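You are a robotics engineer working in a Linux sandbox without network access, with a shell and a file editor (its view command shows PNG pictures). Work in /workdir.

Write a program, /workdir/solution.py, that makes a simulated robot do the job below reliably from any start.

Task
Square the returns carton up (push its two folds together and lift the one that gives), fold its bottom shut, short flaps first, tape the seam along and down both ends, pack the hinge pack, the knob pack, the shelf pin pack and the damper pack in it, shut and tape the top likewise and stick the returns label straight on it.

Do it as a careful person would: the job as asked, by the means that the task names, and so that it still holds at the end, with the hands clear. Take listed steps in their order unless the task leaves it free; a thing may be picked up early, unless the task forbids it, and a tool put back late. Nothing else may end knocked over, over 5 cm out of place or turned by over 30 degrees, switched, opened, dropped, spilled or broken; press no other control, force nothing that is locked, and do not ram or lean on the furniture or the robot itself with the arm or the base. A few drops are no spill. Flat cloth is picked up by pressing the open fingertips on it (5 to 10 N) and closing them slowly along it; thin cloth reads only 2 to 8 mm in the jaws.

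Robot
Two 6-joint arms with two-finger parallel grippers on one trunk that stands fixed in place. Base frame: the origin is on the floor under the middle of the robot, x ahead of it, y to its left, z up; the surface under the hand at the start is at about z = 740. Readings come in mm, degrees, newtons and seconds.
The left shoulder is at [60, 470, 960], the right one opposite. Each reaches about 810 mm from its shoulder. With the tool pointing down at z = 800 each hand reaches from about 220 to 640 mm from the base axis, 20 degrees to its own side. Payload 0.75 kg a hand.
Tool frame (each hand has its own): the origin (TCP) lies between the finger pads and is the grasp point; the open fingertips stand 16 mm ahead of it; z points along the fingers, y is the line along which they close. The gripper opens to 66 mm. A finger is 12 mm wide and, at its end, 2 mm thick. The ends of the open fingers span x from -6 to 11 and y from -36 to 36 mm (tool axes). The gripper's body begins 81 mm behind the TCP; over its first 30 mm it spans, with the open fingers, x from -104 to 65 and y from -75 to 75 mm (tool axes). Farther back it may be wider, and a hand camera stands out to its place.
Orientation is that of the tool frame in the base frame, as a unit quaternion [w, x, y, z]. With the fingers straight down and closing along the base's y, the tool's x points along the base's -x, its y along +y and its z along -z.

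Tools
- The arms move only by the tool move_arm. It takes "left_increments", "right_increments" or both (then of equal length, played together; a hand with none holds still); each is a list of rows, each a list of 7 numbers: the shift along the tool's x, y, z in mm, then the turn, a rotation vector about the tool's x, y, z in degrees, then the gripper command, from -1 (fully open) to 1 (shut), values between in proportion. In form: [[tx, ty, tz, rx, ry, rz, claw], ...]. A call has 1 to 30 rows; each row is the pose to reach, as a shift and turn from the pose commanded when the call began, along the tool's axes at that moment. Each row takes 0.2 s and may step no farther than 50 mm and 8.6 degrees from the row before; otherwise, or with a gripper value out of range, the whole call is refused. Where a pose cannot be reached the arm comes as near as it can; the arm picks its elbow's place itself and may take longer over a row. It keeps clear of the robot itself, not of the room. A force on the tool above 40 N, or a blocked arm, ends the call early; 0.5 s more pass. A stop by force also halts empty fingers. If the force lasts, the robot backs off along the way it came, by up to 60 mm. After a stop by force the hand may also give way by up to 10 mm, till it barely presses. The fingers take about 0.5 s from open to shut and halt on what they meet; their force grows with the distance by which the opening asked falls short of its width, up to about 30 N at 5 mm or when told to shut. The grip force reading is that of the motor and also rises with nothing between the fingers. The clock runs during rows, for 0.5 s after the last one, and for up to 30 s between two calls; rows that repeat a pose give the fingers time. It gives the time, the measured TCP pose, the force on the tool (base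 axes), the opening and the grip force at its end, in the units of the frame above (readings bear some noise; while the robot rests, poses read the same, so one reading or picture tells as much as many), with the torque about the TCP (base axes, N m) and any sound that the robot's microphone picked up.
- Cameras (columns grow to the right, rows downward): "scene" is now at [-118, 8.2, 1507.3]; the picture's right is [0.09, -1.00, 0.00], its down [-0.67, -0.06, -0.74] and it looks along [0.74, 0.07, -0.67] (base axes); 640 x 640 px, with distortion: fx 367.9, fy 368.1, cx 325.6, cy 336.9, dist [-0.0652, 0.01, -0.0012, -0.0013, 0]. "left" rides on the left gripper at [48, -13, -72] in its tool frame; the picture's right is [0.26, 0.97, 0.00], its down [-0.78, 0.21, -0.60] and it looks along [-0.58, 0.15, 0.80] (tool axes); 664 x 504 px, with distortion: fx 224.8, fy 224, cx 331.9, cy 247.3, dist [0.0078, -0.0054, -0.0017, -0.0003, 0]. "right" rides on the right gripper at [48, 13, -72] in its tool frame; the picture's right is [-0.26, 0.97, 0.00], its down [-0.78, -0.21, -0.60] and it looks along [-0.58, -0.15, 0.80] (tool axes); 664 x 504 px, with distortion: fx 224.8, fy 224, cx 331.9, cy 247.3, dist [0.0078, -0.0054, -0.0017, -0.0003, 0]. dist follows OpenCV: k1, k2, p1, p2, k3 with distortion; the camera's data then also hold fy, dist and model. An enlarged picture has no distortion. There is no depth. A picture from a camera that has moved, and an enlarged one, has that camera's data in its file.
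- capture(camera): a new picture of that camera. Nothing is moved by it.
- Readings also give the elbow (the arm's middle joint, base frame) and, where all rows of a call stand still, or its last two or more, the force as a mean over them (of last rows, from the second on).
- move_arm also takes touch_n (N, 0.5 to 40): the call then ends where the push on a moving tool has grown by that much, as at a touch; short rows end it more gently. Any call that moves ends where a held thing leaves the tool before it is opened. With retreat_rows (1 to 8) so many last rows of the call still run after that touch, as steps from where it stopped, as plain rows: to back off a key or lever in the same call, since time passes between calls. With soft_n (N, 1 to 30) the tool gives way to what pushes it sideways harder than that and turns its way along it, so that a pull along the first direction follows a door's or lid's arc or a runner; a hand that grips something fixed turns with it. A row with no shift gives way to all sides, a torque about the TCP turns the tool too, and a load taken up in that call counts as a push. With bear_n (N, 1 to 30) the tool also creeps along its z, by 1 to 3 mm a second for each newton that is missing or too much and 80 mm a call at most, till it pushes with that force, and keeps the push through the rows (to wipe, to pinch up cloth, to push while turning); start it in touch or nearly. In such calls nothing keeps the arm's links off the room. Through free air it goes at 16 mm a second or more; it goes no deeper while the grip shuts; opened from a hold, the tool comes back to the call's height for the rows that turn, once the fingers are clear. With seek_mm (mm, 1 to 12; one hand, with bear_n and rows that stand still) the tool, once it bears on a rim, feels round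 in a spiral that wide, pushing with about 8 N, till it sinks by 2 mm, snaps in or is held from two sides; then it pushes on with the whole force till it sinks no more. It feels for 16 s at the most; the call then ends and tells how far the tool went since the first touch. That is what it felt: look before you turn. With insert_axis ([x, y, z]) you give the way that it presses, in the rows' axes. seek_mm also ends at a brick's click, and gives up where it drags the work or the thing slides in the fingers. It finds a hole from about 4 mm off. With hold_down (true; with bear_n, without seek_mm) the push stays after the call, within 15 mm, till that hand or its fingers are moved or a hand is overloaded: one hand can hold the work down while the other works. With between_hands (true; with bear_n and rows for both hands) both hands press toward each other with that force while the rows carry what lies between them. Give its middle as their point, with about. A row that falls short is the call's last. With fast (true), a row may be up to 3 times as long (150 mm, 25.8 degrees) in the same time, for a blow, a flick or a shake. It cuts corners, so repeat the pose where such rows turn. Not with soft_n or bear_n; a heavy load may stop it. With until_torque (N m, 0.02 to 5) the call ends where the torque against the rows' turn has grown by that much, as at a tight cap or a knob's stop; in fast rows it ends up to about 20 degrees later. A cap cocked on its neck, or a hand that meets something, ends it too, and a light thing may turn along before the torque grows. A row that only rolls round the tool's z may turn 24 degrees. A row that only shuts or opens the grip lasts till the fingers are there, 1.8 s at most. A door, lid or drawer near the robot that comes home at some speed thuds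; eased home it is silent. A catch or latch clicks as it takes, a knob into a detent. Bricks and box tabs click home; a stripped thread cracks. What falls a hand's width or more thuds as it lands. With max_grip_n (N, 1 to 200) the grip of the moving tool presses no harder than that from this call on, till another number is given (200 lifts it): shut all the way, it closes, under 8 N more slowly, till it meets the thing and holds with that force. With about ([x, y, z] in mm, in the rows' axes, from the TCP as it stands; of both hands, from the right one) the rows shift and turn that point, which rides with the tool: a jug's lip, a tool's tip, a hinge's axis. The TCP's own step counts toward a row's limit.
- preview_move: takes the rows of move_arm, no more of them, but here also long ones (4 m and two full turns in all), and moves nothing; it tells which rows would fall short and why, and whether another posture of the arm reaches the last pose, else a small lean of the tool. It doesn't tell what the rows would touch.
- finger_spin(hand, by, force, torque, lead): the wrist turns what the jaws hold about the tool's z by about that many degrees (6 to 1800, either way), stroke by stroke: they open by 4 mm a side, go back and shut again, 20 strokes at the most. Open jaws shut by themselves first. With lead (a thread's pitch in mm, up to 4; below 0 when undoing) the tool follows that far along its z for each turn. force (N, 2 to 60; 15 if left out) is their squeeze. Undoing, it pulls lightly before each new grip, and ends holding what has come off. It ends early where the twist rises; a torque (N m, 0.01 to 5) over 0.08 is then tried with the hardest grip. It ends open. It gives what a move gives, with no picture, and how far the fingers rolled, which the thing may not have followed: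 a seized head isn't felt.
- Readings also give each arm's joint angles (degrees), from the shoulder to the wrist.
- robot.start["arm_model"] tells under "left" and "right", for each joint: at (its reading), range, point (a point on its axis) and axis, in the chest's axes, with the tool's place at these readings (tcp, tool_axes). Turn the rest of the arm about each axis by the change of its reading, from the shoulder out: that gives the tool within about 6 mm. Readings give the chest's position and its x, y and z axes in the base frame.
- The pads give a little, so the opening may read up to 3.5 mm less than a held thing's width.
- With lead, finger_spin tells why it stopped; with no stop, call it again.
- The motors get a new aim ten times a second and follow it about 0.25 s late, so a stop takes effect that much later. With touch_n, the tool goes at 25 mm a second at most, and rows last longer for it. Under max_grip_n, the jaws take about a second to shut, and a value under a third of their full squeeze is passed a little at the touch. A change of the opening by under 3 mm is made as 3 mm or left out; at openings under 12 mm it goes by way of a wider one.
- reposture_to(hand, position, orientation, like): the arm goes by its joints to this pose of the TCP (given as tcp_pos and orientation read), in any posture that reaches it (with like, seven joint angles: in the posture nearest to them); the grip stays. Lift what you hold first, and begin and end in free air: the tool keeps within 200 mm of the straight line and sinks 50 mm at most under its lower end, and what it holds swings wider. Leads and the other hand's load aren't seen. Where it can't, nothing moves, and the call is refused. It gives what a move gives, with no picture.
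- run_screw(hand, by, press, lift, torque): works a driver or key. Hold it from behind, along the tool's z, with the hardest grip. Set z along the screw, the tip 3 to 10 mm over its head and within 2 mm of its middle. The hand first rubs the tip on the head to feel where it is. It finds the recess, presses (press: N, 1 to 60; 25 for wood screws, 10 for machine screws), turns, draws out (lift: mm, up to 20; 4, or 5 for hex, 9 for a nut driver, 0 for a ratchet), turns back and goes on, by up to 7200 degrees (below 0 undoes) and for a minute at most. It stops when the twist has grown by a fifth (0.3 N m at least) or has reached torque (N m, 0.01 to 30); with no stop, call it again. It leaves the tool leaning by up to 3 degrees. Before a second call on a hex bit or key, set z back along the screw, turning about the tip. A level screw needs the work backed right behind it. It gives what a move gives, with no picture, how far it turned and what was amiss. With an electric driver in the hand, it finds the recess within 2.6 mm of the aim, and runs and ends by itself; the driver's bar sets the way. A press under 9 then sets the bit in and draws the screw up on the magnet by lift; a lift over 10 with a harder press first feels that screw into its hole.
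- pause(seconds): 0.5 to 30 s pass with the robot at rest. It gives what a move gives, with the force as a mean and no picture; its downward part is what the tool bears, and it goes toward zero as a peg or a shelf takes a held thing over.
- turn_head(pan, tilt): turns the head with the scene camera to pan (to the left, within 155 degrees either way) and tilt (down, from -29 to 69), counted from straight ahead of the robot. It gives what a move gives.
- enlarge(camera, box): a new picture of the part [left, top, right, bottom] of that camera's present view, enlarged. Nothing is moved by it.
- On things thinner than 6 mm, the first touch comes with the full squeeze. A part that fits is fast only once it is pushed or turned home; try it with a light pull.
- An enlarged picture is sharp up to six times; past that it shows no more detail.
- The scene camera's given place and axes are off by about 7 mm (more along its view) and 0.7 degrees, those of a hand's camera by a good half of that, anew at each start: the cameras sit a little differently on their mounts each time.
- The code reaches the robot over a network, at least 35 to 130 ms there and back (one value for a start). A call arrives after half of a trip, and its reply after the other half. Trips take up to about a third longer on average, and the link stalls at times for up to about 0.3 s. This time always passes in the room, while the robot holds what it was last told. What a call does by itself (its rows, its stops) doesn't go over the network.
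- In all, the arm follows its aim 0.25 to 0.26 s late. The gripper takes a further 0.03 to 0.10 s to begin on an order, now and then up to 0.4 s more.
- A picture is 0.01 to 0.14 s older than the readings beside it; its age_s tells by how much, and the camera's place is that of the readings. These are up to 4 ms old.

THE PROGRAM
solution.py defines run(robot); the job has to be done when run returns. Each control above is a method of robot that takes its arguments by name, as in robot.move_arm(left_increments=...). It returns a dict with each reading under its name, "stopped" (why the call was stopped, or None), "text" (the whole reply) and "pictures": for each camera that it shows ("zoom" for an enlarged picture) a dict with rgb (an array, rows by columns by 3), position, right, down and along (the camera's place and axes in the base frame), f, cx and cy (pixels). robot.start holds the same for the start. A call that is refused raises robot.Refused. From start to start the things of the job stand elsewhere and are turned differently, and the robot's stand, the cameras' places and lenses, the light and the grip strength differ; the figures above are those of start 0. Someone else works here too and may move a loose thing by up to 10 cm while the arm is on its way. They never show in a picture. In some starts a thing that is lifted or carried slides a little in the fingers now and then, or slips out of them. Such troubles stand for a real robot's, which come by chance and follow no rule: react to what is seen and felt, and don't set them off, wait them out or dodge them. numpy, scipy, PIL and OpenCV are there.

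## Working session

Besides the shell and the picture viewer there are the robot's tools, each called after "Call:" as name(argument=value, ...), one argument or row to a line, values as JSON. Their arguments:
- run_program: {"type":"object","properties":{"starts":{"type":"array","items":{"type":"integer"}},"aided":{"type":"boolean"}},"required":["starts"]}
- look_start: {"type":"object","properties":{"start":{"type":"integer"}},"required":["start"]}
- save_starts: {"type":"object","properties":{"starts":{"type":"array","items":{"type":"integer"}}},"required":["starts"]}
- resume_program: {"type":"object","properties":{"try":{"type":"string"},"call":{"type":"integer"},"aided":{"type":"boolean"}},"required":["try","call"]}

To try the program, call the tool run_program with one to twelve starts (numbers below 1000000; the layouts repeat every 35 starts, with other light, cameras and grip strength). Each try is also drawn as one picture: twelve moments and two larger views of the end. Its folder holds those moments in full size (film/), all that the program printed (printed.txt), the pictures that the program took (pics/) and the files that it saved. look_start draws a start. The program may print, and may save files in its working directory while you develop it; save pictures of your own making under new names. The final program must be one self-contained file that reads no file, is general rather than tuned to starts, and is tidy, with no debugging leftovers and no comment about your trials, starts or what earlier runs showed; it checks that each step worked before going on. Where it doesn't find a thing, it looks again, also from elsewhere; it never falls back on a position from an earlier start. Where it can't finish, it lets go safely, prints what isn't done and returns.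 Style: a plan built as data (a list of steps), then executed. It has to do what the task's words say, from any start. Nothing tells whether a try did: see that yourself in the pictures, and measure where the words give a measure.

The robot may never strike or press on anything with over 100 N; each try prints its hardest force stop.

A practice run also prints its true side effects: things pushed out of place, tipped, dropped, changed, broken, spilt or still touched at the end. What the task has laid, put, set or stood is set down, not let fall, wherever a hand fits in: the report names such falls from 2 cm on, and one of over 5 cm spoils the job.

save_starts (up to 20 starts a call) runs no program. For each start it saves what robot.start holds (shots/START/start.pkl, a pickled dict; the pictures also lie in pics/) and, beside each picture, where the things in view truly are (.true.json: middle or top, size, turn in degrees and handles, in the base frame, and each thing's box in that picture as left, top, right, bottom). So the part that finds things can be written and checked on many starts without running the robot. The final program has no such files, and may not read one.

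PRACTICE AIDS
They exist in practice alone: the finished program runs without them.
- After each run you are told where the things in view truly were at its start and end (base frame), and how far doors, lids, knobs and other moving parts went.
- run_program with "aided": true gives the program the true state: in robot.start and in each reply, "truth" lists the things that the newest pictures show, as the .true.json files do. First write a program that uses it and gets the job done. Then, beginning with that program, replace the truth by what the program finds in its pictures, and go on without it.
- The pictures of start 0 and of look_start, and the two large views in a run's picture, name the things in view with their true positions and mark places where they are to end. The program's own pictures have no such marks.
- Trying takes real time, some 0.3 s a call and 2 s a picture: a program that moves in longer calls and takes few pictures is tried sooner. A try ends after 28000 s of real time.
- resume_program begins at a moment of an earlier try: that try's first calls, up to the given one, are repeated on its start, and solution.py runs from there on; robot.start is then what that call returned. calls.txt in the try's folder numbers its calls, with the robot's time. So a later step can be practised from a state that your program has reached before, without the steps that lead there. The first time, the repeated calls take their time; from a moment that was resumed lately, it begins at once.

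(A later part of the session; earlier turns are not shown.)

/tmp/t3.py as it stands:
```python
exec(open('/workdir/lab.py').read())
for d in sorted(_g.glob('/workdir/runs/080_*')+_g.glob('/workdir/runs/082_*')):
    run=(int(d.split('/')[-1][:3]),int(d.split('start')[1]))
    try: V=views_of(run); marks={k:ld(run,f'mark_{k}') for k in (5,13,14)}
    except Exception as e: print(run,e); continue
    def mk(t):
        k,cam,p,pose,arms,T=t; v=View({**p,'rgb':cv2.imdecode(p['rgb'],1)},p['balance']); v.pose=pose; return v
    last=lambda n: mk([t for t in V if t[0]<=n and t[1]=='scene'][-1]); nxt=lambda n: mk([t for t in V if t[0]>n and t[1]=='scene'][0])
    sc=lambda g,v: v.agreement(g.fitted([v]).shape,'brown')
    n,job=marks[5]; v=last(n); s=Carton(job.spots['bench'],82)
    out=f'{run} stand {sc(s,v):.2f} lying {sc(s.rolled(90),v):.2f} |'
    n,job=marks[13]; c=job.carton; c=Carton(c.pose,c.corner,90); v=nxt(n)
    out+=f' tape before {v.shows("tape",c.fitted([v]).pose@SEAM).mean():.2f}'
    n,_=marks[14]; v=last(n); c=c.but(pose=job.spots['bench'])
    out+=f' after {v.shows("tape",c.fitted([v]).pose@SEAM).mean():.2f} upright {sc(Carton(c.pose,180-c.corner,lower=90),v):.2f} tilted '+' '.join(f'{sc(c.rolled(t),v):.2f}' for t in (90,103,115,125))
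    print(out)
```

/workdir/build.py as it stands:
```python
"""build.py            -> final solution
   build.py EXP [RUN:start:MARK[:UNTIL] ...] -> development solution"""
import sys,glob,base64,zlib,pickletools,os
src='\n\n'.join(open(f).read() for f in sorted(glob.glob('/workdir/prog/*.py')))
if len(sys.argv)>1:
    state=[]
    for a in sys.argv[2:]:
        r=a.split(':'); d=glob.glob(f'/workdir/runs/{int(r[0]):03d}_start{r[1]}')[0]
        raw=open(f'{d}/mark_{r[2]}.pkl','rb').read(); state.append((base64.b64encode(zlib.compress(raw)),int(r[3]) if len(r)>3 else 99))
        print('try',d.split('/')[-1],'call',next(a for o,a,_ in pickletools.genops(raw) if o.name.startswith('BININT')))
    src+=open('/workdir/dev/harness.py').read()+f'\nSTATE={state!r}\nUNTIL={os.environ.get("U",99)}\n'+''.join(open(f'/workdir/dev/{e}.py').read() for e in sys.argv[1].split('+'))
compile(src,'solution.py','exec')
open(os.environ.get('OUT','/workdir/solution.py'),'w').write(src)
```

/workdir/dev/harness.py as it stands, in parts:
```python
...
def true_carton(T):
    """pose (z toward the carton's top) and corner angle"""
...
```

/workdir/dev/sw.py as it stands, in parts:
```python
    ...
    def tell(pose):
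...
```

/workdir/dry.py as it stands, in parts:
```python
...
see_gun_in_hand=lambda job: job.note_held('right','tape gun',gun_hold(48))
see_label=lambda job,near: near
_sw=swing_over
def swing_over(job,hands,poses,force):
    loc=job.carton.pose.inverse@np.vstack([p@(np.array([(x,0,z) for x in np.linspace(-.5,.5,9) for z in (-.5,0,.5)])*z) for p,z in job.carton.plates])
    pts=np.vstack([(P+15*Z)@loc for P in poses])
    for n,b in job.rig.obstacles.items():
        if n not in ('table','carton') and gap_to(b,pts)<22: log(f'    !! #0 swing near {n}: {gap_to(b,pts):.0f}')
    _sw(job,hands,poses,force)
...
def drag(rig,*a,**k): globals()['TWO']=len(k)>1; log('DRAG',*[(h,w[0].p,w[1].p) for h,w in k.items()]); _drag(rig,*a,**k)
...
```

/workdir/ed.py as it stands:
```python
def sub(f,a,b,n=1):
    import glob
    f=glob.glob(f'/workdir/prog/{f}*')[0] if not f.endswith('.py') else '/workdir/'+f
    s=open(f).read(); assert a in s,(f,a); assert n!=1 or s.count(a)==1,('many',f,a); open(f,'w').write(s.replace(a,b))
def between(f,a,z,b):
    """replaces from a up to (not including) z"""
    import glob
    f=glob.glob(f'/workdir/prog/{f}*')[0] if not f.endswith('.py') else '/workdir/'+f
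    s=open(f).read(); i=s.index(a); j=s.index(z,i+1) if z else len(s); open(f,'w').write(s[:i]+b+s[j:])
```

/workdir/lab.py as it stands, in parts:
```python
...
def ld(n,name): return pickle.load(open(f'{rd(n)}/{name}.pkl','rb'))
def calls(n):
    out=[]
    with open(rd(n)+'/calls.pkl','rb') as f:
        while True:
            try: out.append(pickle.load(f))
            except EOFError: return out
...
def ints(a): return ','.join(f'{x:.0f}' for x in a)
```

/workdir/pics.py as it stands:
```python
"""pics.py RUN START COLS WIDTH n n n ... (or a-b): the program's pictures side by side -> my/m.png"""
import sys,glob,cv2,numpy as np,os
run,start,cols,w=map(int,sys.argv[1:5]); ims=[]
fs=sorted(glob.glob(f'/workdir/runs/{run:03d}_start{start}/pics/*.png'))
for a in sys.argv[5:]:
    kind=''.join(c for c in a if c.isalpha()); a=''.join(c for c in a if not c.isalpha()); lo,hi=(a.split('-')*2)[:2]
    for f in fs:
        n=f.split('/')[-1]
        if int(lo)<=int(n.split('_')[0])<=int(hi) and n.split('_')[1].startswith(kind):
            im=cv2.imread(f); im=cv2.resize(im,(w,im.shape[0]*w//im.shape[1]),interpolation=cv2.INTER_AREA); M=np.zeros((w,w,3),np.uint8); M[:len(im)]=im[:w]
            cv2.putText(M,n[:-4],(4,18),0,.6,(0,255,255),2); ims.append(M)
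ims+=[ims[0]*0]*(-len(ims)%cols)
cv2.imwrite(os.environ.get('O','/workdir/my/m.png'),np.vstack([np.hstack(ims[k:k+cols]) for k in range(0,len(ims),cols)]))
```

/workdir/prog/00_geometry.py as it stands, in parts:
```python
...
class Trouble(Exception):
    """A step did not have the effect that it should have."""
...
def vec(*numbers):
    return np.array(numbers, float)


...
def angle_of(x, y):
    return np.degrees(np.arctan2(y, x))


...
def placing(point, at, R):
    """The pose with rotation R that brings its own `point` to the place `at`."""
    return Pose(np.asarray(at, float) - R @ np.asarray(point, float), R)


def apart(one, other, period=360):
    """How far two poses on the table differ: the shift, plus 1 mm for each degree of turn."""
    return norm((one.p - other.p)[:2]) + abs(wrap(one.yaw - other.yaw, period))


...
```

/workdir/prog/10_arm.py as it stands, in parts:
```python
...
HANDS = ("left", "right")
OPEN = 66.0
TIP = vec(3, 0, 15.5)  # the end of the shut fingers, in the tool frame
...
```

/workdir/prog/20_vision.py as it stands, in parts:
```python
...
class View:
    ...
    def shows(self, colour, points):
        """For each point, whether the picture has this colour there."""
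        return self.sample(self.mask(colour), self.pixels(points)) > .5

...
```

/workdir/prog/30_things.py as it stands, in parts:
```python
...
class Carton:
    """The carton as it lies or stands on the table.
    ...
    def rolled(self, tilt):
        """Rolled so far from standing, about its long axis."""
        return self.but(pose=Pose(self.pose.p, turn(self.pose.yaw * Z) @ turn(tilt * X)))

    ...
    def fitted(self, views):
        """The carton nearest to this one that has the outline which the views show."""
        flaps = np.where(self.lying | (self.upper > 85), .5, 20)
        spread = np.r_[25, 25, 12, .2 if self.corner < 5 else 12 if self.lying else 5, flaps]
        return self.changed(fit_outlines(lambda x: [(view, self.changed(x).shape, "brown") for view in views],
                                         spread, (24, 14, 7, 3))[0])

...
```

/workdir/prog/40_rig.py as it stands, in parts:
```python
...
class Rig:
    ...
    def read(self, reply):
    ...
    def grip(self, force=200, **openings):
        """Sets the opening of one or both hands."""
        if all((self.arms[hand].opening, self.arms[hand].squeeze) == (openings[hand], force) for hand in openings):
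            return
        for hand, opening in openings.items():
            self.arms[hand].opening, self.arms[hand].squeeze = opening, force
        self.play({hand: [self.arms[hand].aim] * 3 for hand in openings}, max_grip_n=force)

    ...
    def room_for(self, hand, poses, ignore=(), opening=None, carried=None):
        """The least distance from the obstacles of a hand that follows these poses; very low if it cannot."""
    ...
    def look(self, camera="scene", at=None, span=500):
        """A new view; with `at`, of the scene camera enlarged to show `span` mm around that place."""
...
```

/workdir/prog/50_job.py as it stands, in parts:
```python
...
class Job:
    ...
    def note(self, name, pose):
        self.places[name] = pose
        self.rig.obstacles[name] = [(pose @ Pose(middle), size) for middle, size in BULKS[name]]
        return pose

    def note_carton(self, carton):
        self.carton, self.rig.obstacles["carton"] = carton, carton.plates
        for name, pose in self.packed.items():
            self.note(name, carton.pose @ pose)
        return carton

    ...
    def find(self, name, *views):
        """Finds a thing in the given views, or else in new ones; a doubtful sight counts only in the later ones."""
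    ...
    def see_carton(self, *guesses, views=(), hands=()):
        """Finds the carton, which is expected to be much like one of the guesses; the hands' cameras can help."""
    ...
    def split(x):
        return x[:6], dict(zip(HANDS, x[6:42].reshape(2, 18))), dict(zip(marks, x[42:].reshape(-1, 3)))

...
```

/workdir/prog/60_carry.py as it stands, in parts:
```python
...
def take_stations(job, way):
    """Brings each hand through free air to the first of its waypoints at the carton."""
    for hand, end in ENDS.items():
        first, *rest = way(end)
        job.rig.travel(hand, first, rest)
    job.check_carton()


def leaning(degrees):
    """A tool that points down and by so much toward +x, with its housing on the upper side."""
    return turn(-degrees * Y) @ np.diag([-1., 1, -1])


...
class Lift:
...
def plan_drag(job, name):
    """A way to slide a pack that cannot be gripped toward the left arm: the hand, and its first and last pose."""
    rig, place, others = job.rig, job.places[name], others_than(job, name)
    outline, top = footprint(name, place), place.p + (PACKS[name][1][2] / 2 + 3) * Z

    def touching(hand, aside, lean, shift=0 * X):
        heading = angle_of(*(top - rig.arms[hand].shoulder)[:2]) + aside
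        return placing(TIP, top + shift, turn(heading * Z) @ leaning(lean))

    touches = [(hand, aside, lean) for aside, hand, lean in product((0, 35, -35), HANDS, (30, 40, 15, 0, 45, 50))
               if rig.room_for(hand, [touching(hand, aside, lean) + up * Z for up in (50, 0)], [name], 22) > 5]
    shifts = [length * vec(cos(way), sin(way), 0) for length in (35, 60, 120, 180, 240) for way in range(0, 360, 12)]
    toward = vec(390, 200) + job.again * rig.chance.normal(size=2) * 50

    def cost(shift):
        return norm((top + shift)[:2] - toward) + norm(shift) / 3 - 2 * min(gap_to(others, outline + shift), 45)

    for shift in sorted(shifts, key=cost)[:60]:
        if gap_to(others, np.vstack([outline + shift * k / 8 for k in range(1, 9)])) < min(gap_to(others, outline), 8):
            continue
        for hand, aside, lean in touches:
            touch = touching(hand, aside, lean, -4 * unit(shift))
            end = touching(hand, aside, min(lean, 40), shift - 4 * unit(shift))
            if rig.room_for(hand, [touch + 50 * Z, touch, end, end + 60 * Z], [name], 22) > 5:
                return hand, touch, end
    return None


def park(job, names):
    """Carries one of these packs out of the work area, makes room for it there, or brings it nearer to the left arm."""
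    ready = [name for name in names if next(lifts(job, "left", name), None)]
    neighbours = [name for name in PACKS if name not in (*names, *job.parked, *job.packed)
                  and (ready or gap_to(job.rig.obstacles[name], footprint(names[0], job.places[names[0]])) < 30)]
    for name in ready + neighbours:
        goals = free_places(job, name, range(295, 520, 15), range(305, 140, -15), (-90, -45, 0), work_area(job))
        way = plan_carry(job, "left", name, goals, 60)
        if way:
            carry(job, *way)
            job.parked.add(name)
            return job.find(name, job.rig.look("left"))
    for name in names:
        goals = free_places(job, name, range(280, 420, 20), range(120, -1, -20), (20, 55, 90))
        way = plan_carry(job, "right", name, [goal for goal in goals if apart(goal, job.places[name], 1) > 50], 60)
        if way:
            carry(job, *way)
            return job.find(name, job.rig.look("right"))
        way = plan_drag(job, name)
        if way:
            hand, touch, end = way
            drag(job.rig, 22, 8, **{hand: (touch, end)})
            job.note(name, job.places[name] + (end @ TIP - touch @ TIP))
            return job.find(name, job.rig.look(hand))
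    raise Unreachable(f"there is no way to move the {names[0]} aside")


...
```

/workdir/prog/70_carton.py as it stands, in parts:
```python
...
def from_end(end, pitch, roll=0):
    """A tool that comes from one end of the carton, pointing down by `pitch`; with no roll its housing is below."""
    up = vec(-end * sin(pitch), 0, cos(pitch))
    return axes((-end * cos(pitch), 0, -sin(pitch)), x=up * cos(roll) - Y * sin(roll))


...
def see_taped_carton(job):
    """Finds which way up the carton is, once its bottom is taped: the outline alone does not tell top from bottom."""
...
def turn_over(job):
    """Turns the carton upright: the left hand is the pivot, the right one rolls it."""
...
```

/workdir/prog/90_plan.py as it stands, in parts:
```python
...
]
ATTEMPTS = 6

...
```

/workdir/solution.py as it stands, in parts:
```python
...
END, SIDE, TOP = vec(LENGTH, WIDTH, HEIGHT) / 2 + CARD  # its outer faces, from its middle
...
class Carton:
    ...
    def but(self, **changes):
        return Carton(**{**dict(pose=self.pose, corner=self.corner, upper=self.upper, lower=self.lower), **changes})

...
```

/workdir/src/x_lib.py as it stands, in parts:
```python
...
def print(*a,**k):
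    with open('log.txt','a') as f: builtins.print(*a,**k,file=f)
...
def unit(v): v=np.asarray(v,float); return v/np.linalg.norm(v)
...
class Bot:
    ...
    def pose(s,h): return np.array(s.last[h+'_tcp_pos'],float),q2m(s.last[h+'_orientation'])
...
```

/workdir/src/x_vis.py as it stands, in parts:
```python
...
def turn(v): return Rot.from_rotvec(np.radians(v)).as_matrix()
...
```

```bash
cd /workdir && cat > /tmp/e3.py <<'EOF'
import sys; sys.path.insert(0,'/workdir')
from ed import *
between('70','def see_taped_carton(job):','def turn_over(job):','''def see_taped_carton(job):
    """Finds which way up the carton is.  Its outline is much the same on any side, so the bottom's tape has to tell."""
    taped, view = job.carton.but(upper=90).rolled(0), job.rig.look(at=job.carton.pose.p, span=640)
    for guess in (taped.fitted([view]), taped.rolled(90).fitted([view])):
        if view.shows("tape", guess.pose @ SEAM).mean() > .5:
            return job.see_carton(guess, views=[view])
    upright = Carton(taped.pose, 180 - taped.corner, lower=90)
    return job.see_carton(upright, taped.rolled(112), taped.rolled(125), views=[view], hands=HANDS)


''')
EOF
python3 /tmp/e3.py; sed -i 's/for k in (5,13,14)}/for k in (5,12,13,14)}; marks={5:marks[5],13:marks[12],14:marks[13]} if run[0]==80 else marks/; s/(90,103,115,125)/(112,125)/; s/ upright {sc/ side {v.shows("tape",c.rolled(90).fitted([v]).pose@SEAM).mean():.2f} upright {sc/' /tmp/t3.py; python3 /tmp/t3.py; cat runs/081_start250/printed.txt | cut -c1-200; grep -v '^   ' runs/082_start250/log.txt | cut -c1-160 | head -40
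```

```text
(80, 215) stand 0.98 lying 0.65 | tape before 1.00 after 0.00 side 0.00 upright 0.99 tilted 0.78 0.82
(80, 219) stand 0.98 lying 0.70 | tape before 1.00 after 0.00 side 0.00 upright 0.99 tilted 0.77 0.70
(80, 223) stand 0.96 lying 0.75 | tape before 1.00 after 0.00 side 0.00 upright 0.98 tilted 0.75 0.66
(80, 225) stand 0.97 lying 0.77 | tape before 1.00 after 0.00 side 0.00 upright 0.99 tilted 0.75 0.75
(80, 226) stand 0.98 lying 0.74 | tape before 1.00 after 0.00 side 0.00 upright 0.97 tilted 0.81 0.76
(80, 227) stand 0.96 lying 0.74 | tape before 1.00 after 0.00 side 0.00 upright 0.98 tilted 0.80 0.73
(80, 228) stand 0.96 lying 0.75 | tape before 1.00 after 0.00 side 0.00 upright 0.99 tilted 0.77 0.73
(80, 230) stand 0.97 lying 0.64 | tape before 1.00 after 0.00 side 0.00 upright 0.98 tilted 0.76 0.74
(80, 231) stand 0.97 lying 0.64 | tape before 1.00 after 0.00 side 0.00 upright 0.99 tilted 0.76 0.73
(80, 234) stand 0.96 lying 0.76 | tape before 1.00 after 0.00 side 0.00 upright 0.99 tilted 0.80 0.74
(80, 235) stand 0.98 lying 0.72 | tape before 1.00 after 0.00 side 0.00 upright 0.99 tilted 0.76 0.71
(80, 237) stand 0.97 lying 0.73 | tape before 1.00 after 0.00 side 0.00 upright 0.99 tilted 0.81 0.83
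(82, 250) [Errno 2] No such file or directory: '/workdir/runs/082_start250/mark_5.pkl'
(82, 271) stand 0.96 lying 0.72 | tape before 1.00 after 0.00 side 0.00 upright 0.99 tilted 0.77 0.82
make room for the carton: packs still lie in the way
make room for the carton: the right hand feels nothing under it
make room for the carton: there is no way to move the damper pack aside
make room for the carton: there is no way to move the damper pack aside
make room for the carton: there is no way to move the damper pack aside
make room for the carton: there is no way to move the damper pack aside
Not done: make room for the carton; draw the flat carton within reach; square the carton up; stand it bottom up; fold the short flaps of the bottom in; fold the far long flap of the bottom over them; 
-0 look the table over #0 t0
  #40 carton (469,-339,-62) c5 [0,-1,-0,0] err(11.0,-5.8,-0.5) c2 [0,0,0,0]
  #40 hinge pack (413,-65,75) err(11.9,-4.3,0.5)
  #40 knob pack (396,104,51) err(11.2,-2.5,-0.3)
  #40 shelf pin pack (595,-108,87) err(15.6,-4.7,0.7)
  #40 damper pack (600,-19,91) err(15.1,-3.4,0.6)
  #40 tape gun (641,-768,10) err(18.7,-17.8,-0.1)?
  #40 label (682,-131,6) err(16.6,-5.3,0.2)
  cal 11s head [-7.7 -1.2  9.4  0.2  0.1 -0.3] 
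-1 make room for the carton #40 t86
  #41 hinge pack (413,-65,74) err(12.0,-4.2,0.4)
  #41 knob pack (396,104,51) err(11.2,-2.5,0.0)
  #41 shelf pin pack (595,-108,87) err(15.5,-4.7,0.9)
  #41 damper pack (600,-20,91) err(15.0,-3.5,0.8)
  #43 knob pack (395,106,51) err(10.3,-0.7,-0.0)
  #51 knob pack (294,308,-90) err(9.5,-0.4,0.1)
  #53 hinge pack (413,-65,74) err(11.9,-4.1,0.3)
  #53 knob pack (294,306,-89) err(8.9,-2.2,0.8)
  #53 shelf pin pack (595,-108,87) err(15.6,-4.7,0.9)
  #53 damper pack (600,-19,91) err(15.0,-3.4,0.7)
  #55 hinge pack (411,-64,74) err(9.9,-2.9,0.2)
  #64 hinge pack (371,300,-85) err(10.4,-5.7,3.9)
  #66 hinge pack (370,304,-89) err(9.3,-2.3,0.2)
  #66 knob pack (294,306,-89) err(9.4,-2.3,1.1)
  #66 shelf pin pack (595,-108,87) err(15.6,-4.7,0.7)
  #66 damper pack (600,-19,90) err(15.0,-3.4,0.4)
  DRAG ('right', array([603., -22., 775.]), array([409., 119., 775.]), [0.59, 0.49, -0.64])
  #69 feel right 8.9
  #72 damper pack (612,-25,90) err(27.2,-8.6,-0.5)
  #74 hinge pack (370,304,-89) err(9.3,-2.2,0.4)
  #74 knob pack (294,306,-89) err(9.4,-2.3,0.9)
  #74 shelf pin pack (595,-108,86) err(15.7,-4.6,0.4)
  #74 damper pack (600,-19,91) err(15.0,-3.3,0.5)
  DRAG ('right', array([603., -22., 775.]), array([409., 119., 775.]), [0.59, 0.49, -0.64])
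  #77 feel right 8.5
  #80 damper pack (611,-25,90) err(25.3,-8.8,-0.4)
  #82 hinge pack (370,304,-89) err(9.3,-2.3,0.3)
  #82 knob pack (294,306,-89) err(9.4,-2.2,0.8)
  #82 shelf pin pack (595,-108,87) err(15.6,-4.7,1.1)
  #82 damper pack (600,-19,90) err(14.2,-3.5,0.4)
```

```bash
cd /workdir && cat > /tmp/e4.py <<'EOF'
import sys; sys.path.insert(0,'/workdir')
from ed import *
between('60','    def touching(hand, aside, lean, shift=0 * X):','    shifts = [length','''    def touching(short, aside, hand, lean, shift=0 * X):
        heading = turn((angle_of(*(top - rig.arms[hand].shoulder)[:2]) + aside) * Z)
        return placing(TIP, top + shift - short * heading @ X, heading @ leaning(lean))

    shorts = rig.chance.permutation((0, 12)) if job.again else (0, 12)  # how far before the pack's middle to touch it
    touches = [touch for touch in product(shorts, (0, 35, -35), HANDS, (30, 40, 15, 0, 45, 50, 55))
               if rig.room_for(touch[2], [touching(*touch) + up * Z for up in (50, 0)], [name], 22) > 5]
''')
sub('60','''        for hand, aside, lean in touches:
            touch = touching(hand, aside, lean, -4 * unit(shift))
            end = touching(hand, aside, min(lean, 40), shift - 4 * unit(shift))
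''','''        for short, aside, hand, lean in touches:
            touch = touching(short, aside, hand, lean, -4 * unit(shift))
            end = touching(short, aside, hand, min(lean, 40), shift - 4 * unit(shift))
''')
sub('60','''            hand, touch, end = way
            drag(job.rig, 22, 8, **{hand: (touch, end)})
            job.note(name, job.places[name] + (end @ TIP - touch @ TIP))
            return job.find(name, job.rig.look(hand))
''','''            return slide_pack(job, name, *way)
''')
sub('60','''def park(job, names):''','''def slide_pack(job, name, hand, touch, end):
    """Slides a pack under the fingertips, and sees that it has come along."""
    start = job.places[name]
    drag(job.rig, 22, 8, **{hand: (touch, end)})
    job.note(name, start + (end @ TIP - touch @ TIP))
    if apart(job.find(name, job.rig.look(hand)), start, 1) < 18:
        raise Trouble(f"the {name} does not come along")


def park(job, names):''')
sub('90','ATTEMPTS = 6','ATTEMPTS = 8')
EOF
python3 /tmp/e4.py
python3 - <<'EOF'
s=open('/workdir/dry.py').read()
s=s.replace("see_label=lambda job,near: near\n","see_label=lambda job,near: near\nsee_taped_carton=lambda job: job.see_carton(Carton(job.carton.rolled(0).pose,180-job.carton.corner,lower=90) if job.carton.tilt>170 else job.carton)\n").replace("(P+15*Z)@loc","(P+25*Z)@loc")
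open('/workdir/dry.py','w').write(s)
EOF
time python3 dry.py all
```

```text
0 c6d1 END #449 t1271
1 c6d1 END #444 t1248
2 c7d2 END #471 t1365
3 c8d1 END #467 t1305
4 c6d1 END #448 t1252
5 c8d4 END #495 t1404
6 c6d0 END #437 t1226
7 c7d3 END #471 t1330
8 c6d2 END #453 t1287
9 c6d1 END #452 t1277
10 c9d2 END #479 t1346
11 c7d3 END #470 t1329
12 c7d1 END #453 t1268
13 c6d1 END #450 t1274
14 c5d0 END #441 t1277
15 c8d2 END #472 t1327
16 c5d0 END #429 t1212
17 c7d1 13:swing label20.0; END #452 t1272
18 c8d1 END #466 t1302
19 c7d1 4:swing stand11.0; END #463 t1329
20 c7d2 END #464 t1304
21 c8d3 END #473 t1319
22 c8d0 4:swing stand11.0; END #459 t1299
23 c7d2 4:swing stand12.0; END #471 t1349
24 c5d1 4:swing stand22.0; END #435 t1225
25 c6d2 END #452 t1264
26 c6d2 END #456 t1294
27 c7d1 END #463 t1334
28 c6d1 END #450 t1278
29 c6d0 END #444 t1265
30 c6d1 END #444 t1246
31 c7d2 END #463 t1318
32 c6d1 4:swing stand20.0; END #445 t1248
33 c8d1 END #469 t1319
34 c7d1 END #457 t1291
real	4m19.261s
user	8m27.156s
sys	0m3.293s
```

```bash
cd /workdir && cat > dev/short.py <<'EOF'

_swing = swing_over; _CUTS = [11]
def swing_over(job, hands, poses, force):
    if not _CUTS: return _swing(job, hands, poses, force)
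    _swing(job, hands, poses[:_CUTS.pop(0) + 1], force)
    job.note_carton(job.carton.rolled(180))
EOF
python3 build.py p+short 82:271:13:15
```

```text
try 082_start271 call 255
```

Call:
resume_program(
  try="082_start271",
  call=255,
  aided=true,
)

```text
start 271: the program ran to its end; ended at 825 s after 137 calls; force stops 0; side effects: none; picture: runs/087_start271/film.png
truly, at the start (base frame, mm): returns carton middle [389.0, -148.0, 742.0], turned -78.0 degrees; hinge pack middle [260.0, 86.0, 759.0], turned -161.0 degrees; returns carton inside top [345.0, -157.0, 828.0], turned -78.0 degrees; knob pack middle [254.0, 245.0, 758.0], turned 4.0 degrees; shelf pin pack middle [380.0, 37.0, 755.0], turned 119.0 degrees; damper pack middle [364.0, 250.0, 756.0], turned 9.0 degrees; returns label middle [556.0, 18.0, 815.0], turned -76.0 degrees; returns carton left bottom flap middle [293.0, -132.0, 749.0], turned to 0.0 degrees (shut 90.0, open 0.0); returns carton front bottom flap middle [297.0, -167.0, 742.0], turned to 0.0 degrees (shut 90.0, open 0.0); returns carton left wall middle [382.0, -114.0, 749.0], turned to 2.0 degrees (shut 90.0, open 0.0); label feeder middle [581.0, 24.0, 777.0], turned -76.0 degrees; returns carton left top flap middle [470.0, -95.0, 749.0], turned to 0.0 degrees (shut 90.0, open 0.0); returns carton back bottom flap middle [331.0, -333.0, 752.0], turned to 0.0 degrees (shut 90.0, open 0.0); returns carton front top flap middle [481.0, -129.0, 742.0], turned to 0.0 degrees (shut 90.0, open 0.0); returns carton back wall middle [423.0, -314.0, 752.0], turned to 178.0 degrees (shut 90.0, open 0.0); returns carton back top flap middle [515.0, -295.0, 752.0], turned to 0.0 degrees (shut 90.0, open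 0.0)
truly, at the end (base frame, mm): returns carton middle [468.0, -32.0, 792.0], turned -93.0 degrees; hinge pack middle [383.0, 14.0, 766.0], turned 87.0 degrees; returns carton inside top [381.0, -27.0, 748.0], turned -93.0 degrees; knob pack middle [254.0, 245.0, 758.0], turned 4.0 degrees; shelf pin pack middle [502.0, 217.0, 755.0], turned -90.0 degrees; damper pack middle [364.0, 250.0, 756.0], turned 9.0 degrees; returns label middle [556.0, 18.0, 815.0], turned -76.0 degrees; returns carton front top flap middle [467.0, -32.0, 886.0], turned to 0.9 degrees (shut 90.0, open 0.0); returns carton back top flap middle [294.0, -29.0, 886.0], turned to 0.6 degrees (shut 90.0, open 0.0); returns carton left top flap middle [387.0, 91.0, 882.0], turned to 1.2 degrees (shut 90.0, open 0.0); returns carton right top flap middle [375.0, -151.0, 882.0], turned to 1.4 degrees (shut 90.0, open 0.0); returns carton back wall middle [294.0, -29.0, 792.0], turned to 92.3 degrees (shut 90.0, open 0.0); returns carton left wall middle [387.0, 91.0, 792.0], turned to 87.7 degrees (shut 90.0, open 0.0); returns carton right wall middle [374.0, -152.0, 792.0], turned to 87.7 degrees (shut 90.0, open 0.0); returns carton front bottom flap middle [425.0, -29.0, 742.0], turned to 90.0 degrees (shut 90.0, open 0.0); returns carton back bottom flap middle [337.0, -31.0, 742.0], turned to 90.0 degrees (shut 90.0, open 0.0)
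truly, parts that move: returns carton left bottom flap turns from 90 (shut) to 0 (open) degrees: 0 at the start, 0 to 90 on the way, 89.7 at the end; returns carton front bottom flap turns from 90 (shut) to 0 (open) degrees: 0 at the start, 0 to 90.2 on the way, 90 at the end; returns carton left wall turns from 90 (shut) to 0 (open) degrees: 2 at the start, 2 to 87.8 on the way, 87.7 at the end; returns carton left top flap turns from 90 (shut) to 0 (open) degrees: 0 at the start, 0 to 1.3 on the way, 1.2 at the end; returns carton back bottom flap turns from 90 (shut) to 0 (open) degrees: 0 at the start, 0 to 90.3 on the way, 90 at the end; returns carton front top flap turns from 90 (shut) to 0 (open) degrees: 0 at the start, 0 to 5.7 on the way, 0.9 at the end; returns carton back wall turns from 90 (shut) to 0 (open) degrees: 178 at the start, 92.2 to 178 on the way, 92.3 at the end; returns carton back top flap turns from 90 (shut) to 0 (open) degrees: 0 at the start, 0 to 0.6 on the way, 0.6 at the end
turn it upright: the carton has not rolled all the way over
turn it upright: the carton has not rolled all the way over
turn it upright: the carton has not rolled all the way over
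turn it upright: the carton has not rolled all the way over
turn it upright: the carton has not rolled all the way over
```

```bash
cd /workdir && cut -c1-200 runs/087_start271/log.txt; python3 pics.py 87 271 6 230 262-375z
```

```text
-13 turn it upright #255 t553
  #256 carton (356,-196,-87) c89 [90,90,90,90] err(7.4,-5.2,0.3) c88 [90,90,90,90]
  #268 carton (379,-33,-89) c88 [90,90,90,90] err(4.8,-2.8,-0.2) c88 [0,0,0,0] TILT 90
PRINT turn it upright: the carton has not rolled all the way over
  #273 carton (379,-33,-89) c88 [90,90,90,90] None
  #274 tape gun (528,-654,13) err(8.8,-10.4,-0.6)
  #275 hinge pack (446,306,-45) err(4.6,-0.6,0.3)
  #276 knob pack (256,243,5) err(2.3,-2.3,0.9)
  #277 shelf pin pack (508,216,-90) err(5.5,-0.8,0.2)
  #278 damper pack (368,249,9) err(3.9,-0.8,0.3)
  #279 carton (379,-33,-89) c88 [90,90,90,90] None
  #288 carton (383,-35,-91) c88 [90,90,90,90] err(4.9,-2.6,0.3) c88 [0,0,0,0] TILT 90
PRINT turn it upright: the carton has not rolled all the way over
  #294 carton (383,-35,-91) c88 [90,90,90,90] None
  #295 tape gun (528,-654,13) err(8.9,-10.6,-0.7)
  #296 hinge pack (446,306,-45) err(4.5,-0.6,0.4)
  #297 knob pack (256,243,5) err(2.3,-2.4,1.0)
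  #298 shelf pin pack (508,216,-90) err(5.6,-0.8,0.3)
  #299 damper pack (368,249,9) err(3.8,-0.8,0.2)
  #300 carton (383,-35,-91) c88 [90,90,90,90] None
  #310 carton (365,-34,-91) c88 [90,90,90,90] err(4.5,-2.9,0.7) c88 [0,0,0,0] TILT 90
PRINT turn it upright: the carton has not rolled all the way over
  #316 carton (365,-34,-91) c88 [90,90,90,90] None
  #317 tape gun (528,-654,13) err(8.9,-10.6,-0.7)
  #318 hinge pack (446,306,-45) err(4.5,-0.6,0.3)
  #319 knob pack (256,243,5) err(2.3,-2.4,1.0)
  #320 shelf pin pack (508,216,-90) err(5.6,-0.9,0.2)
  #321 damper pack (368,249,9) err(3.9,-0.8,0.2)
  #322 carton (365,-34,-91) c88 [90,90,90,90] None
  #332 carton (384,-37,-90) c88 [90,90,90,90] err(5.7,-2.7,0.2) c88 [0,0,0,0] TILT 90
PRINT turn it upright: the carton has not rolled all the way over
  #338 carton (384,-37,-90) c88 [90,90,90,90] None
  #339 tape gun (528,-654,13) err(8.9,-10.7,-0.7)
  #340 hinge pack (446,306,-45) err(4.6,-0.5,0.4)
  #341 knob pack (256,243,5) err(2.3,-2.3,0.8)
  #342 shelf pin pack (508,216,-90) err(5.5,-0.8,0.3)
  #343 damper pack (368,249,9) err(3.8,-0.8,0.2)
  #344 carton (384,-37,-90) c88 [90,90,90,90] None
  #354 carton (359,-35,-91) c88 [90,90,90,90] err(4.9,-3.3,0.3) c88 [0,0,0,0] TILT 90
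PRINT turn it upright: the carton has not rolled all the way over
  #360 carton (359,-35,-91) c88 [90,90,90,90] None
  #361 tape gun (528,-654,13) err(8.9,-10.6,-0.7)
  #362 hinge pack (446,306,-45) err(4.6,-0.6,0.3)
  #363 knob pack (256,243,5) err(2.3,-2.3,0.9)
  #364 shelf pin pack (508,216,-90) err(5.5,-0.8,0.3)
  #365 damper pack (368,249,9) err(3.8,-0.8,0.2)
  #366 carton (359,-34,-91) c88 [90,90,90,90] None
  #378 carton (385,-33,-92) c92 [-3,2,1,1] err(4.6,-2.6,0.6) c92 [0,1,0,1]
-14 pack the hinge pack #378 t788
  #379 carton (385,-33,-93) c92 [-3,1,1,1] err(4.5,-2.4,0.3) c92 [0,1,0,1]
  #382 hinge pack (443,307,-45) err(2.0,-0.2,0.0)
END #392 t825
```

View /workdir/my/m.png

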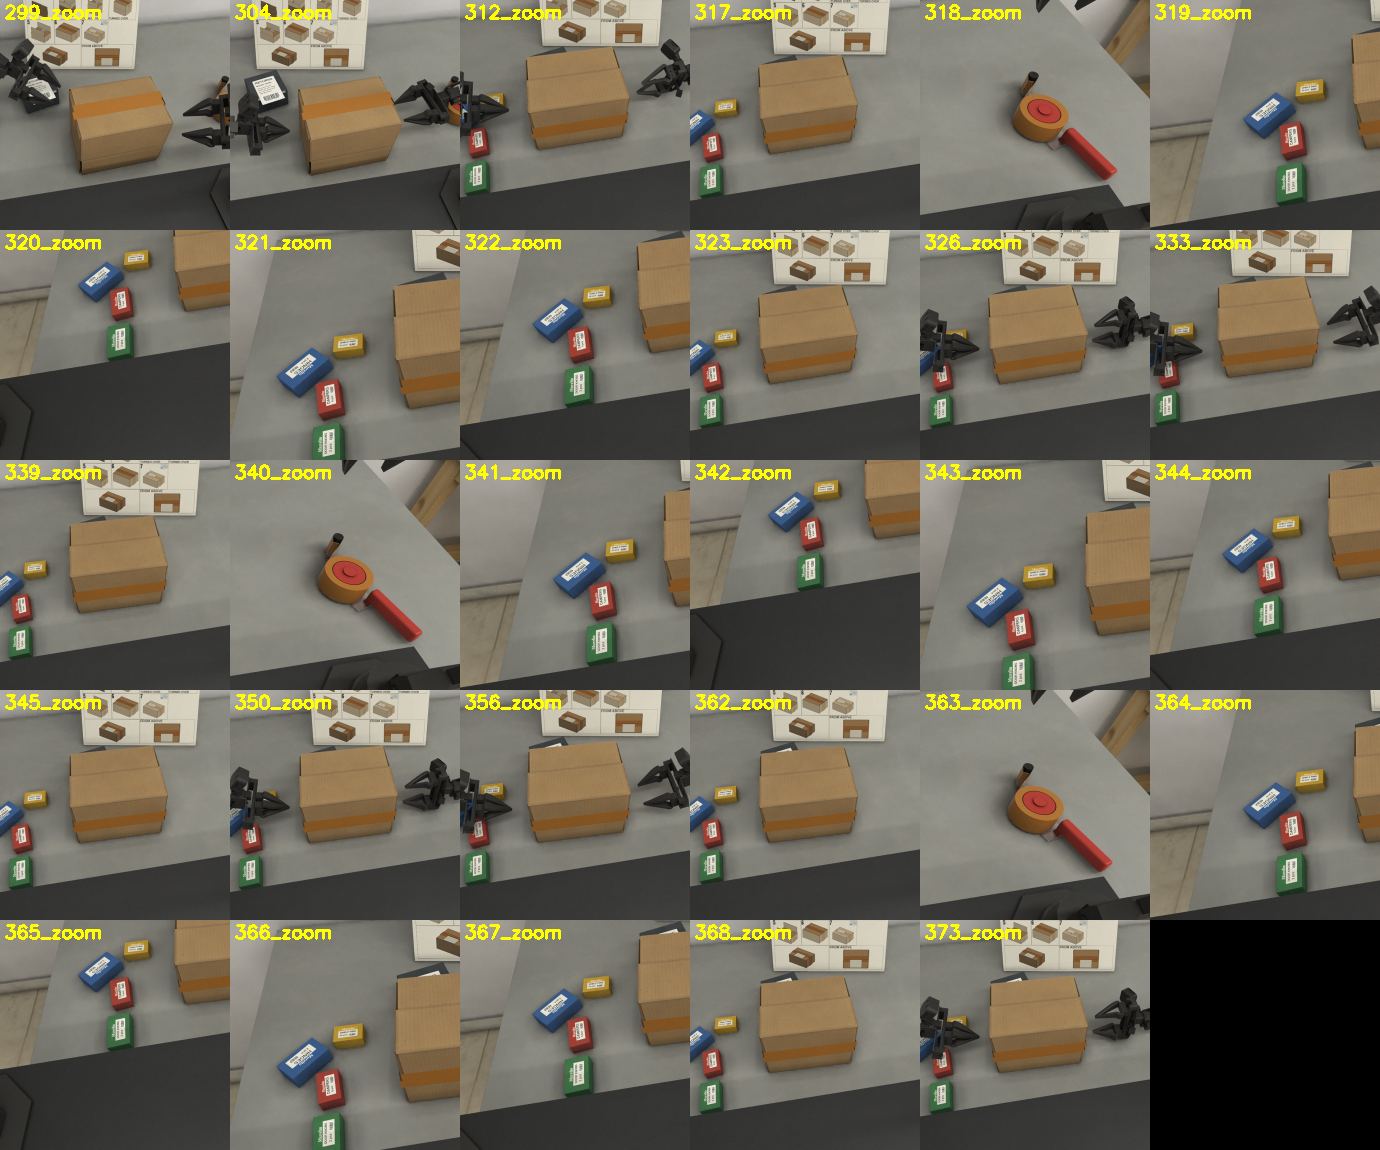

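```bash
cd /workdir && cat > /tmp/t4.py <<'EOF'
exec(open('/workdir/lab.py').read())
run=(int(sys.argv[1]),int(sys.argv[2]))
for n,name,k,r in calls(run):
    if any(int(a.split('-')[0])<=n<=int(a.split('-')[1]) for a in sys.argv[3:]) and name=='move_arm':
        T={t['name']:t for t in r.get('truth',[])}; P=true_carton(T)
        print(n,f"t{r['t']:.0f}",max([len(v) for v in k.values() if isinstance(v,list)]+[0]),*[f"{h[0]}{np.round(r[h+'_tcp_pos']).astype(int)} F{np.round(r[h+'_ft_force']).astype(int)} w{r[h+'_gripper_width']:.0f} q{ints(r[h+'_joint angles'][4:])}" for h in HANDS], P and f'C {ints(P.p)} tilt {np.degrees(np.arccos(P.R[2,2])):.0f}',r.get('heard',''))
EOF
python3 /tmp/t4.py 87 271 257-268 279-288 300-310 366-378
```

```text
257 t555 3 l[428 -22 910] F[ 8 -7 -2] w0 q-114,-75,77 r[ 266 -354  916] F[ 4  0 -2] w66 q80,67,-151 C 349,-191,876 tilt 180 
258 t558 11 l[331 -18 861] F[-3  4  3] w0 q-61,-45,34 r[ 266 -354  916] F[ 4  0 -2] w66 q80,67,-151 C 349,-191,876 tilt 180 
259 t562 18 l[331 -18 861] F[-2  3  2] w0 q-61,-45,34 r[ 318 -364  954] F[-3  1 -1] w66 q68,80,-51 C 349,-191,876 tilt 180 
260 t566 18 l[331 -18 861] F[-3  3  3] w0 q-61,-45,34 r[ 360 -371  856] F[-4  0  2] w66 q65,84,21 C 349,-191,876 tilt 180 
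262 t569 11 l[334 -58 858] F[-5 24  3] w0 q-62,-40,38 r[ 360 -333  858] F[  2 -20  -4] w66 q71,81,21 C 345,-195,877 tilt 180 
263 t573 16 l[352 -58 886] F[-4 21  3] w0 q-69,-39,46 r[ 378 -332  879] F[ -3 -16   2] w66 q79,94,-59 C 350,-195,872 tilt 103 
264 t576 16 l[375 100 883] F[ 2 13 -6] w0 q-78,-56,37 r[ 410 -174  874] F[ -5 -22   3] w66 q94,86,-80 C 373,-41,852 tilt 72 
265 t578 6 l[377 102 853] F[-5 18  3] w0 q-76,-57,32 r[ 412 -172  847] F[ -4 -19   4] w66 q95,86,-83 C 375,-34,835 tilt 86 
266 t580 7 l[381 105 853] F[-1  2  2] w0 q-75,-58,31 r[ 410 -169  845] F[-1 -1  1] w66 q95,86,-84 C 374,-32,831 tilt 90 
267 t582 5 l[378 158 855] F[ 4 -2 -4] w0 q-80,-62,28 r[ 412 -222  847] F[ 4  2 -5] w66 q87,90,-85 C 374,-31,829 tilt 90 
280 t602 26 l[381 143 835] F[2 0 2] w0 q-81,-62,28 r[ 370 -470 1121] F[3 1 2] w66 q0,90,-0 C 374,-30,828 tilt 90 
281 t607 21 l[380 143 835] F[0 0 1] w0 q-81,-62,28 r[ 398 -210  825] F[1 1 1] w66 q98,88,-75 C 374,-30,829 tilt 90 
283 t610 11 l[382 104 833] F[-3 20  3] w0 q-77,-59,30 r[ 399 -171  825] F[ -2 -18   3] w66 q104,86,-74 C 376,-33,829 tilt 90 
284 t614 19 l[370 104 849] F[-2 21  2] w0 q-76,-59,30 r[ 385 -170  855] F[ -4 -20  12] w66 q98,70,-154 C 358,-31,840 tilt 70 
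285 t616 6 l[371 105 817] F[-3 21  5] w0 q-74,-60,26 r[ 387 -169  825] F[ -1 -19  12] w66 q100,71,-159 C 362,-31,839 tilt 75 
286 t618 7 l[371 105 817] F[-1  2  2] w0 q-74,-60,25 r[ 384 -169  815] F[-1 -2  2] w66 q100,70,-160 C 360,-31,836 tilt 81 
287 t620 5 l[369 158 819] F[ 3 -3 -6] w0 q-80,-64,23 r[ 383 -221  816] F[ 3  1 -4] w66 q92,73,-161 C 377,-32,829 tilt 90 
301 t638 3 l[ 370  470 1121] F[2 0 1] w0 q-0,90,-0 r[ 368 -472 1122] F[ 1  0 -1] w66 q-0,90,0 None 
302 t644 26 l[391 141 834] F[1 0 2] w0 q-84,-63,30 r[ 368 -472 1122] F[1 0 0] w66 q-0,90,0 C 378,-32,828 tilt 90 
303 t649 21 l[391 141 834] F[1 0 2] w0 q-84,-63,30 r[ 397 -212  824] F[2 0 1] w66 q99,88,-76 C 377,-32,829 tilt 90 
305 t652 11 l[390 102 832] F[-2 19  2] w0 q-80,-60,32 r[ 397 -173  825] F[ -2 -18   3] w66 q106,86,-75 C 379,-34,829 tilt 90 
306 t656 19 l[374 103 849] F[-1 17  3] w0 q-79,-60,32 r[ 386 -172  856] F[ -2 -22  13] w66 q101,70,-155 C 357,-32,840 tilt 71 
307 t658 6 l[374 104 818] F[-3 19  4] w0 q-76,-60,27 r[ 382 -170  820] F[ -2 -18   6] w66 q102,70,-160 C 360,-31,833 tilt 85 
308 t660 7 l[374 105 817] F[-2  2  3] w0 q-76,-61,26 r[ 380 -169  815] F[ 0 -2  2] w66 q102,70,-161 C 357,-31,831 tilt 87 
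309 t661 5 l[375 158 819] F[ 4 -2 -5] w0 q-82,-64,24 r[ 378 -221  816] F[ 3  1 -4] w66 q94,73,-163 C 360,-31,829 tilt 90 
367 t765 3 l[ 369  470 1122] F[-1  0  0] w0 q0,90,-0 r[ 368 -470 1121] F[ 1 -1 -1] w66 q-0,90,-0 None 
368 t770 26 l[366 142 835] F[ 0 -2  2] w0 q-80,-63,26 r[ 368 -470 1121] F[ 0  0 -2] w66 q-0,90,-0 C 354,-32,828 tilt 90 
369 t775 21 l[365 142 835] F[2 0 1] w0 q-80,-63,26 r[ 373 -211  827] F[1 0 1] w66 q100,89,-80 C 354,-32,829 tilt 90 
371 t778 11 l[365 103 832] F[-2 21  3] w0 q-76,-60,28 r[ 374 -172  826] F[ -3 -20   4] w66 q107,87,-78 C 356,-33,829 tilt 90 
372 t783 20 l[372 105 847] F[-5 21  3] w0 q-79,-59,32 r[ 376 -169  845] F[ -5 -20   2] w66 q100,69,-156 C 381,-31,817 tilt 1 
373 t784 6 l[372 106 816] F[-4 21  4] w0 q-76,-60,27 r[ 377 -168  818] F[ -6 -23   8] w66 q102,70,-161 C 380,-30,792 tilt 0 
374 t786 7 l[374 106 816] F[-1  3  1] w0 q-76,-61,27 r[ 377 -168  816] F[-4 -2  4] w66 q102,70,-161 C 381,-30,792 tilt 0 
375 t788 5 l[374 157 819] F[ 4 -3 -5] w0 q-82,-64,24 r[ 378 -221  816] F[ 3  2 -5] w66 q94,73,-163 C 381,-30,792 tilt 0 
```

```bash
cd /workdir && cat > /tmp/e5.py <<'EOF'
import sys; sys.path.insert(0,'/workdir')
from ed import *
between('70','def turn_over(job):','    swing_over(job, hands, poses, 15)','''def turn_over(job):
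    """Turns the carton upright: the left hand is the pivot, the right one rolls it."""
    def hands(pose, end):
        R = pose.R @ from_end(1, 16 * pose.R[2, 2]) if end > 0 else turn(pose.yaw * Z) @ from_end(-1, 20, 180)
        return placing(TIP, pose @ vec(end * (END + 1), 0, -18), R)

    rig, carton, spot = job.rig, see_taped_carton(job), job.spots["turning"]
    if carton.lower:
        return
    start, tilts, poses = carton.pose, np.linspace(carton.tilt, 180, 19), []
    if apart(start, spot) > 40:  # it first has to be drawn clear of the label feeder
        carton, poses = carton.but(pose=spot), [start, start - 35 * X, start - 35 * X + (spot.p - start.p) * Y]
    poses += [carton.rolled(tilt).pose for tilt in tilts]
    rig.grip(left=0, right=OPEN)
    take_stations(job, lambda end: [hands(pose, end) for pose in [start + 40 * end * start.R[:, 0], *poses]])
''')
EOF
python3 /tmp/e5.py; sed -i 's/_CUTS = \[11\]/_CUTS = [13]/' dev/short.py; python3 build.py p+short 82:271:13:14
```

```text
try 082_start271 call 255
```

Call:
resume_program(
  try="082_start271",
  call=255,
  aided=true,
)

```text
start 271: the program ran to its end; ended at 584 s after 15 calls; force stops 0; side effects: none; picture: runs/088_start271/film.png
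truly, at the start (base frame, mm): returns carton middle [389.0, -148.0, 742.0], turned -78.0 degrees; hinge pack middle [260.0, 86.0, 759.0], turned -161.0 degrees; returns carton inside top [345.0, -157.0, 828.0], turned -78.0 degrees; knob pack middle [254.0, 245.0, 758.0], turned 4.0 degrees; shelf pin pack middle [380.0, 37.0, 755.0], turned 119.0 degrees; damper pack middle [364.0, 250.0, 756.0], turned 9.0 degrees; returns label middle [556.0, 18.0, 815.0], turned -76.0 degrees; returns carton left bottom flap middle [293.0, -132.0, 749.0], turned to 0.0 degrees (shut 90.0, open 0.0); returns carton front bottom flap middle [297.0, -167.0, 742.0], turned to 0.0 degrees (shut 90.0, open 0.0); returns carton left wall middle [382.0, -114.0, 749.0], turned to 2.0 degrees (shut 90.0, open 0.0); label feeder middle [581.0, 24.0, 777.0], turned -76.0 degrees; returns carton left top flap middle [470.0, -95.0, 749.0], turned to 0.0 degrees (shut 90.0, open 0.0); returns carton back bottom flap middle [331.0, -333.0, 752.0], turned to 0.0 degrees (shut 90.0, open 0.0); returns carton front top flap middle [481.0, -129.0, 742.0], turned to 0.0 degrees (shut 90.0, open 0.0); returns carton back wall middle [423.0, -314.0, 752.0], turned to 178.0 degrees (shut 90.0, open 0.0); returns carton back top flap middle [515.0, -295.0, 752.0], turned to 0.0 degrees (shut 90.0, open 0.0)
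truly, at the end (base frame, mm): returns carton middle [402.0, -24.0, 792.0], turned -87.0 degrees; hinge pack middle [441.0, 307.0, 759.0], turned 135.0 degrees; knob pack middle [254.0, 245.0, 758.0], turned 4.0 degrees; shelf pin pack middle [502.0, 217.0, 755.0], turned -90.0 degrees; damper pack middle [364.0, 250.0, 756.0], turned 9.0 degrees; returns label middle [556.0, 18.0, 815.0], turned -76.0 degrees; returns carton left top flap middle [309.0, 89.0, 882.0], turned to -0.0 degrees (shut 90.0, open 0.0); returns carton right top flap middle [322.0, -154.0, 882.0], turned to 0.0 degrees (shut 90.0, open 0.0); returns carton left wall middle [309.0, 89.0, 792.0], turned to 87.7 degrees (shut 90.0, open 0.0); returns carton right wall middle [322.0, -154.0, 792.0], turned to 87.7 degrees (shut 90.0, open 0.0); returns carton left bottom flap middle [313.0, 46.0, 746.0], turned to 89.9 degrees (shut 90.0, open 0.0); returns carton right bottom flap middle [318.0, -111.0, 746.0], turned to 89.9 degrees (shut 90.0, open 0.0); returns carton front top flap middle [401.0, -25.0, 886.0], turned to 0.8 degrees (shut 90.0, open 0.0); returns carton front bottom flap middle [359.0, -27.0, 742.0], turned to 90.2 degrees (shut 90.0, open 0.0); label feeder middle [581.0, 24.0, 777.0], turned -76.0 degrees; returns carton back top flap middle [229.0, -40.0, 886.0], turned to -0.1 degrees (shut 90.0, open 0.0)
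truly, parts that move: returns carton left bottom flap turns from 90 (shut) to 0 (open) degrees: 0 at the start, 0 to 90 on the way, 89.9 at the end; returns carton front bottom flap turns from 90 (shut) to 0 (open) degrees: 0 at the start, 0 to 90.2 on the way, 90.2 at the end; returns carton left wall turns from 90 (shut) to 0 (open) degrees: 2 at the start, 2 to 87.7 on the way, 87.7 at the end; returns carton left top flap turns from 90 (shut) to 0 (open) degrees: 0 at the start, 0 to 0 on the way, -0 at the end; returns carton back bottom flap turns from 90 (shut) to 0 (open) degrees: 0 at the start, 0 to 90.3 on the way, 90.2 at the end; returns carton front top flap turns from 90 (shut) to 0 (open) degrees: 0 at the start, 0 to 0.8 on the way, 0.8 at the end; returns carton back wall turns from 90 (shut) to 0 (open) degrees: 178 at the start, 92.3 to 178 on the way, 92.3 at the end; returns carton back top flap turns from 90 (shut) to 0 (open) degrees: 0 at the start, -0.1 to 0.4 on the way, -0.1 at the end
```

```bash
cd /workdir && grep -v ' pack \| gun ' runs/088_start271/log.txt | cut -c1-160; python3 /tmp/t4.py 88 271 262-300 | cut -c1-200
```

```text
-13 turn it upright #255 t553
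  #256 carton (356,-196,-87) c89 [90,90,90,90] err(7.4,-5.2,0.3) c88 [90,90,90,90]
  #270 carton (318,-35,-87) c92 [-1,-0,0,-0] err(2.2,-2.3,0.1) c92 [0,0,1,0]
END #270 t583
262 t569 11 l[333 -58 858] F[-4 25  2] w0 q-62,-40,38 r[ 360 -333  857] F[  4 -20  -3] w66 q71,81,21 C 345,-195,877 tilt 180 
263 t573 18 l[352 -58 868] F[-4 20  3] w0 q-66,-40,42 r[ 379 -332  860] F[ -2 -16   1] w66 q77,95,-70 C 349,-196,851 tilt 93 
264 t577 18 l[375 101 891] F[ 4 14 -4] w0 q-78,-56,37 r[ 408 -172  884] F[ -4 -20   2] w66 q89,83,-96 C 386,-36,855 tilt 51 
265 t579 6 l[375 104 858] F[-5 20  3] w0 q-75,-57,32 r[ 408 -169  862] F[ -8 -25  16] w66 q90,84,-100 C 388,-31,840 tilt 49 
266 t581 7 l[377 106 858] F[-3  3  3] w0 q-75,-57,31 r[ 408 -169  854] F[-1 -5  5] w66 q90,84,-100 C 386,-31,840 tilt 48 
267 t583 5 l[375 158 862] F[ 4 -3 -4] w0 q-80,-62,29 r[ 410 -222  854] F[ 4  1 -5] w66 q83,87,-101 C 315,-31,792 tilt 0 
```

```bash
cd /workdir && cat > /tmp/t5.py <<'EOF'
exec(open('/workdir/lab.py').read())
for d in sorted(_g.glob('/workdir/runs/080_*')+_g.glob('/workdir/runs/068_*')):
    run=(int(d.split('/')[-1][:3]),int(d.split('start')[1])); out=[]
    for k in (5,13,16,17):
        try: job=ld(run,f'mark_{k}')[1]; out.append(f"{apart(job.carton.pose,job.spots['bench']):.0f}")
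        except Exception as e: out.append('-')
    print(run,*out,end='; ')
EOF
python3 /tmp/t5.py
```

```text
(68, 140) - - - -; (68, 142) 7 9 9 9; (68, 144) 5 5 5 5; (68, 146) 6 6 6 6; (68, 147) 6 8 11 11; (68, 168) 6 6 6 6; (68, 169) 5 6 6 6; (68, 170) 7 12 12 12; (68, 171) 8 12 12 11; (68, 172) 8 6 8 8; (68, 173) 7 8 8 8; (68, 174) 5 7 7 7; (80, 215) 8 16 16 16; (80, 219) 6 6 4 4; (80, 223) 4 5 6 6; (80, 225) 4 6 5 5; (80, 226) 8 12 12 12; (80, 227) 8 11 11 11; (80, 228) 5 6 6 6; (80, 230) 8 11 11 11; (80, 231) 7 11 11 11; (80, 234) 9 13 13 13; (80, 235) 7 10 10 10; (80, 237) 8 10 10 10; 
```

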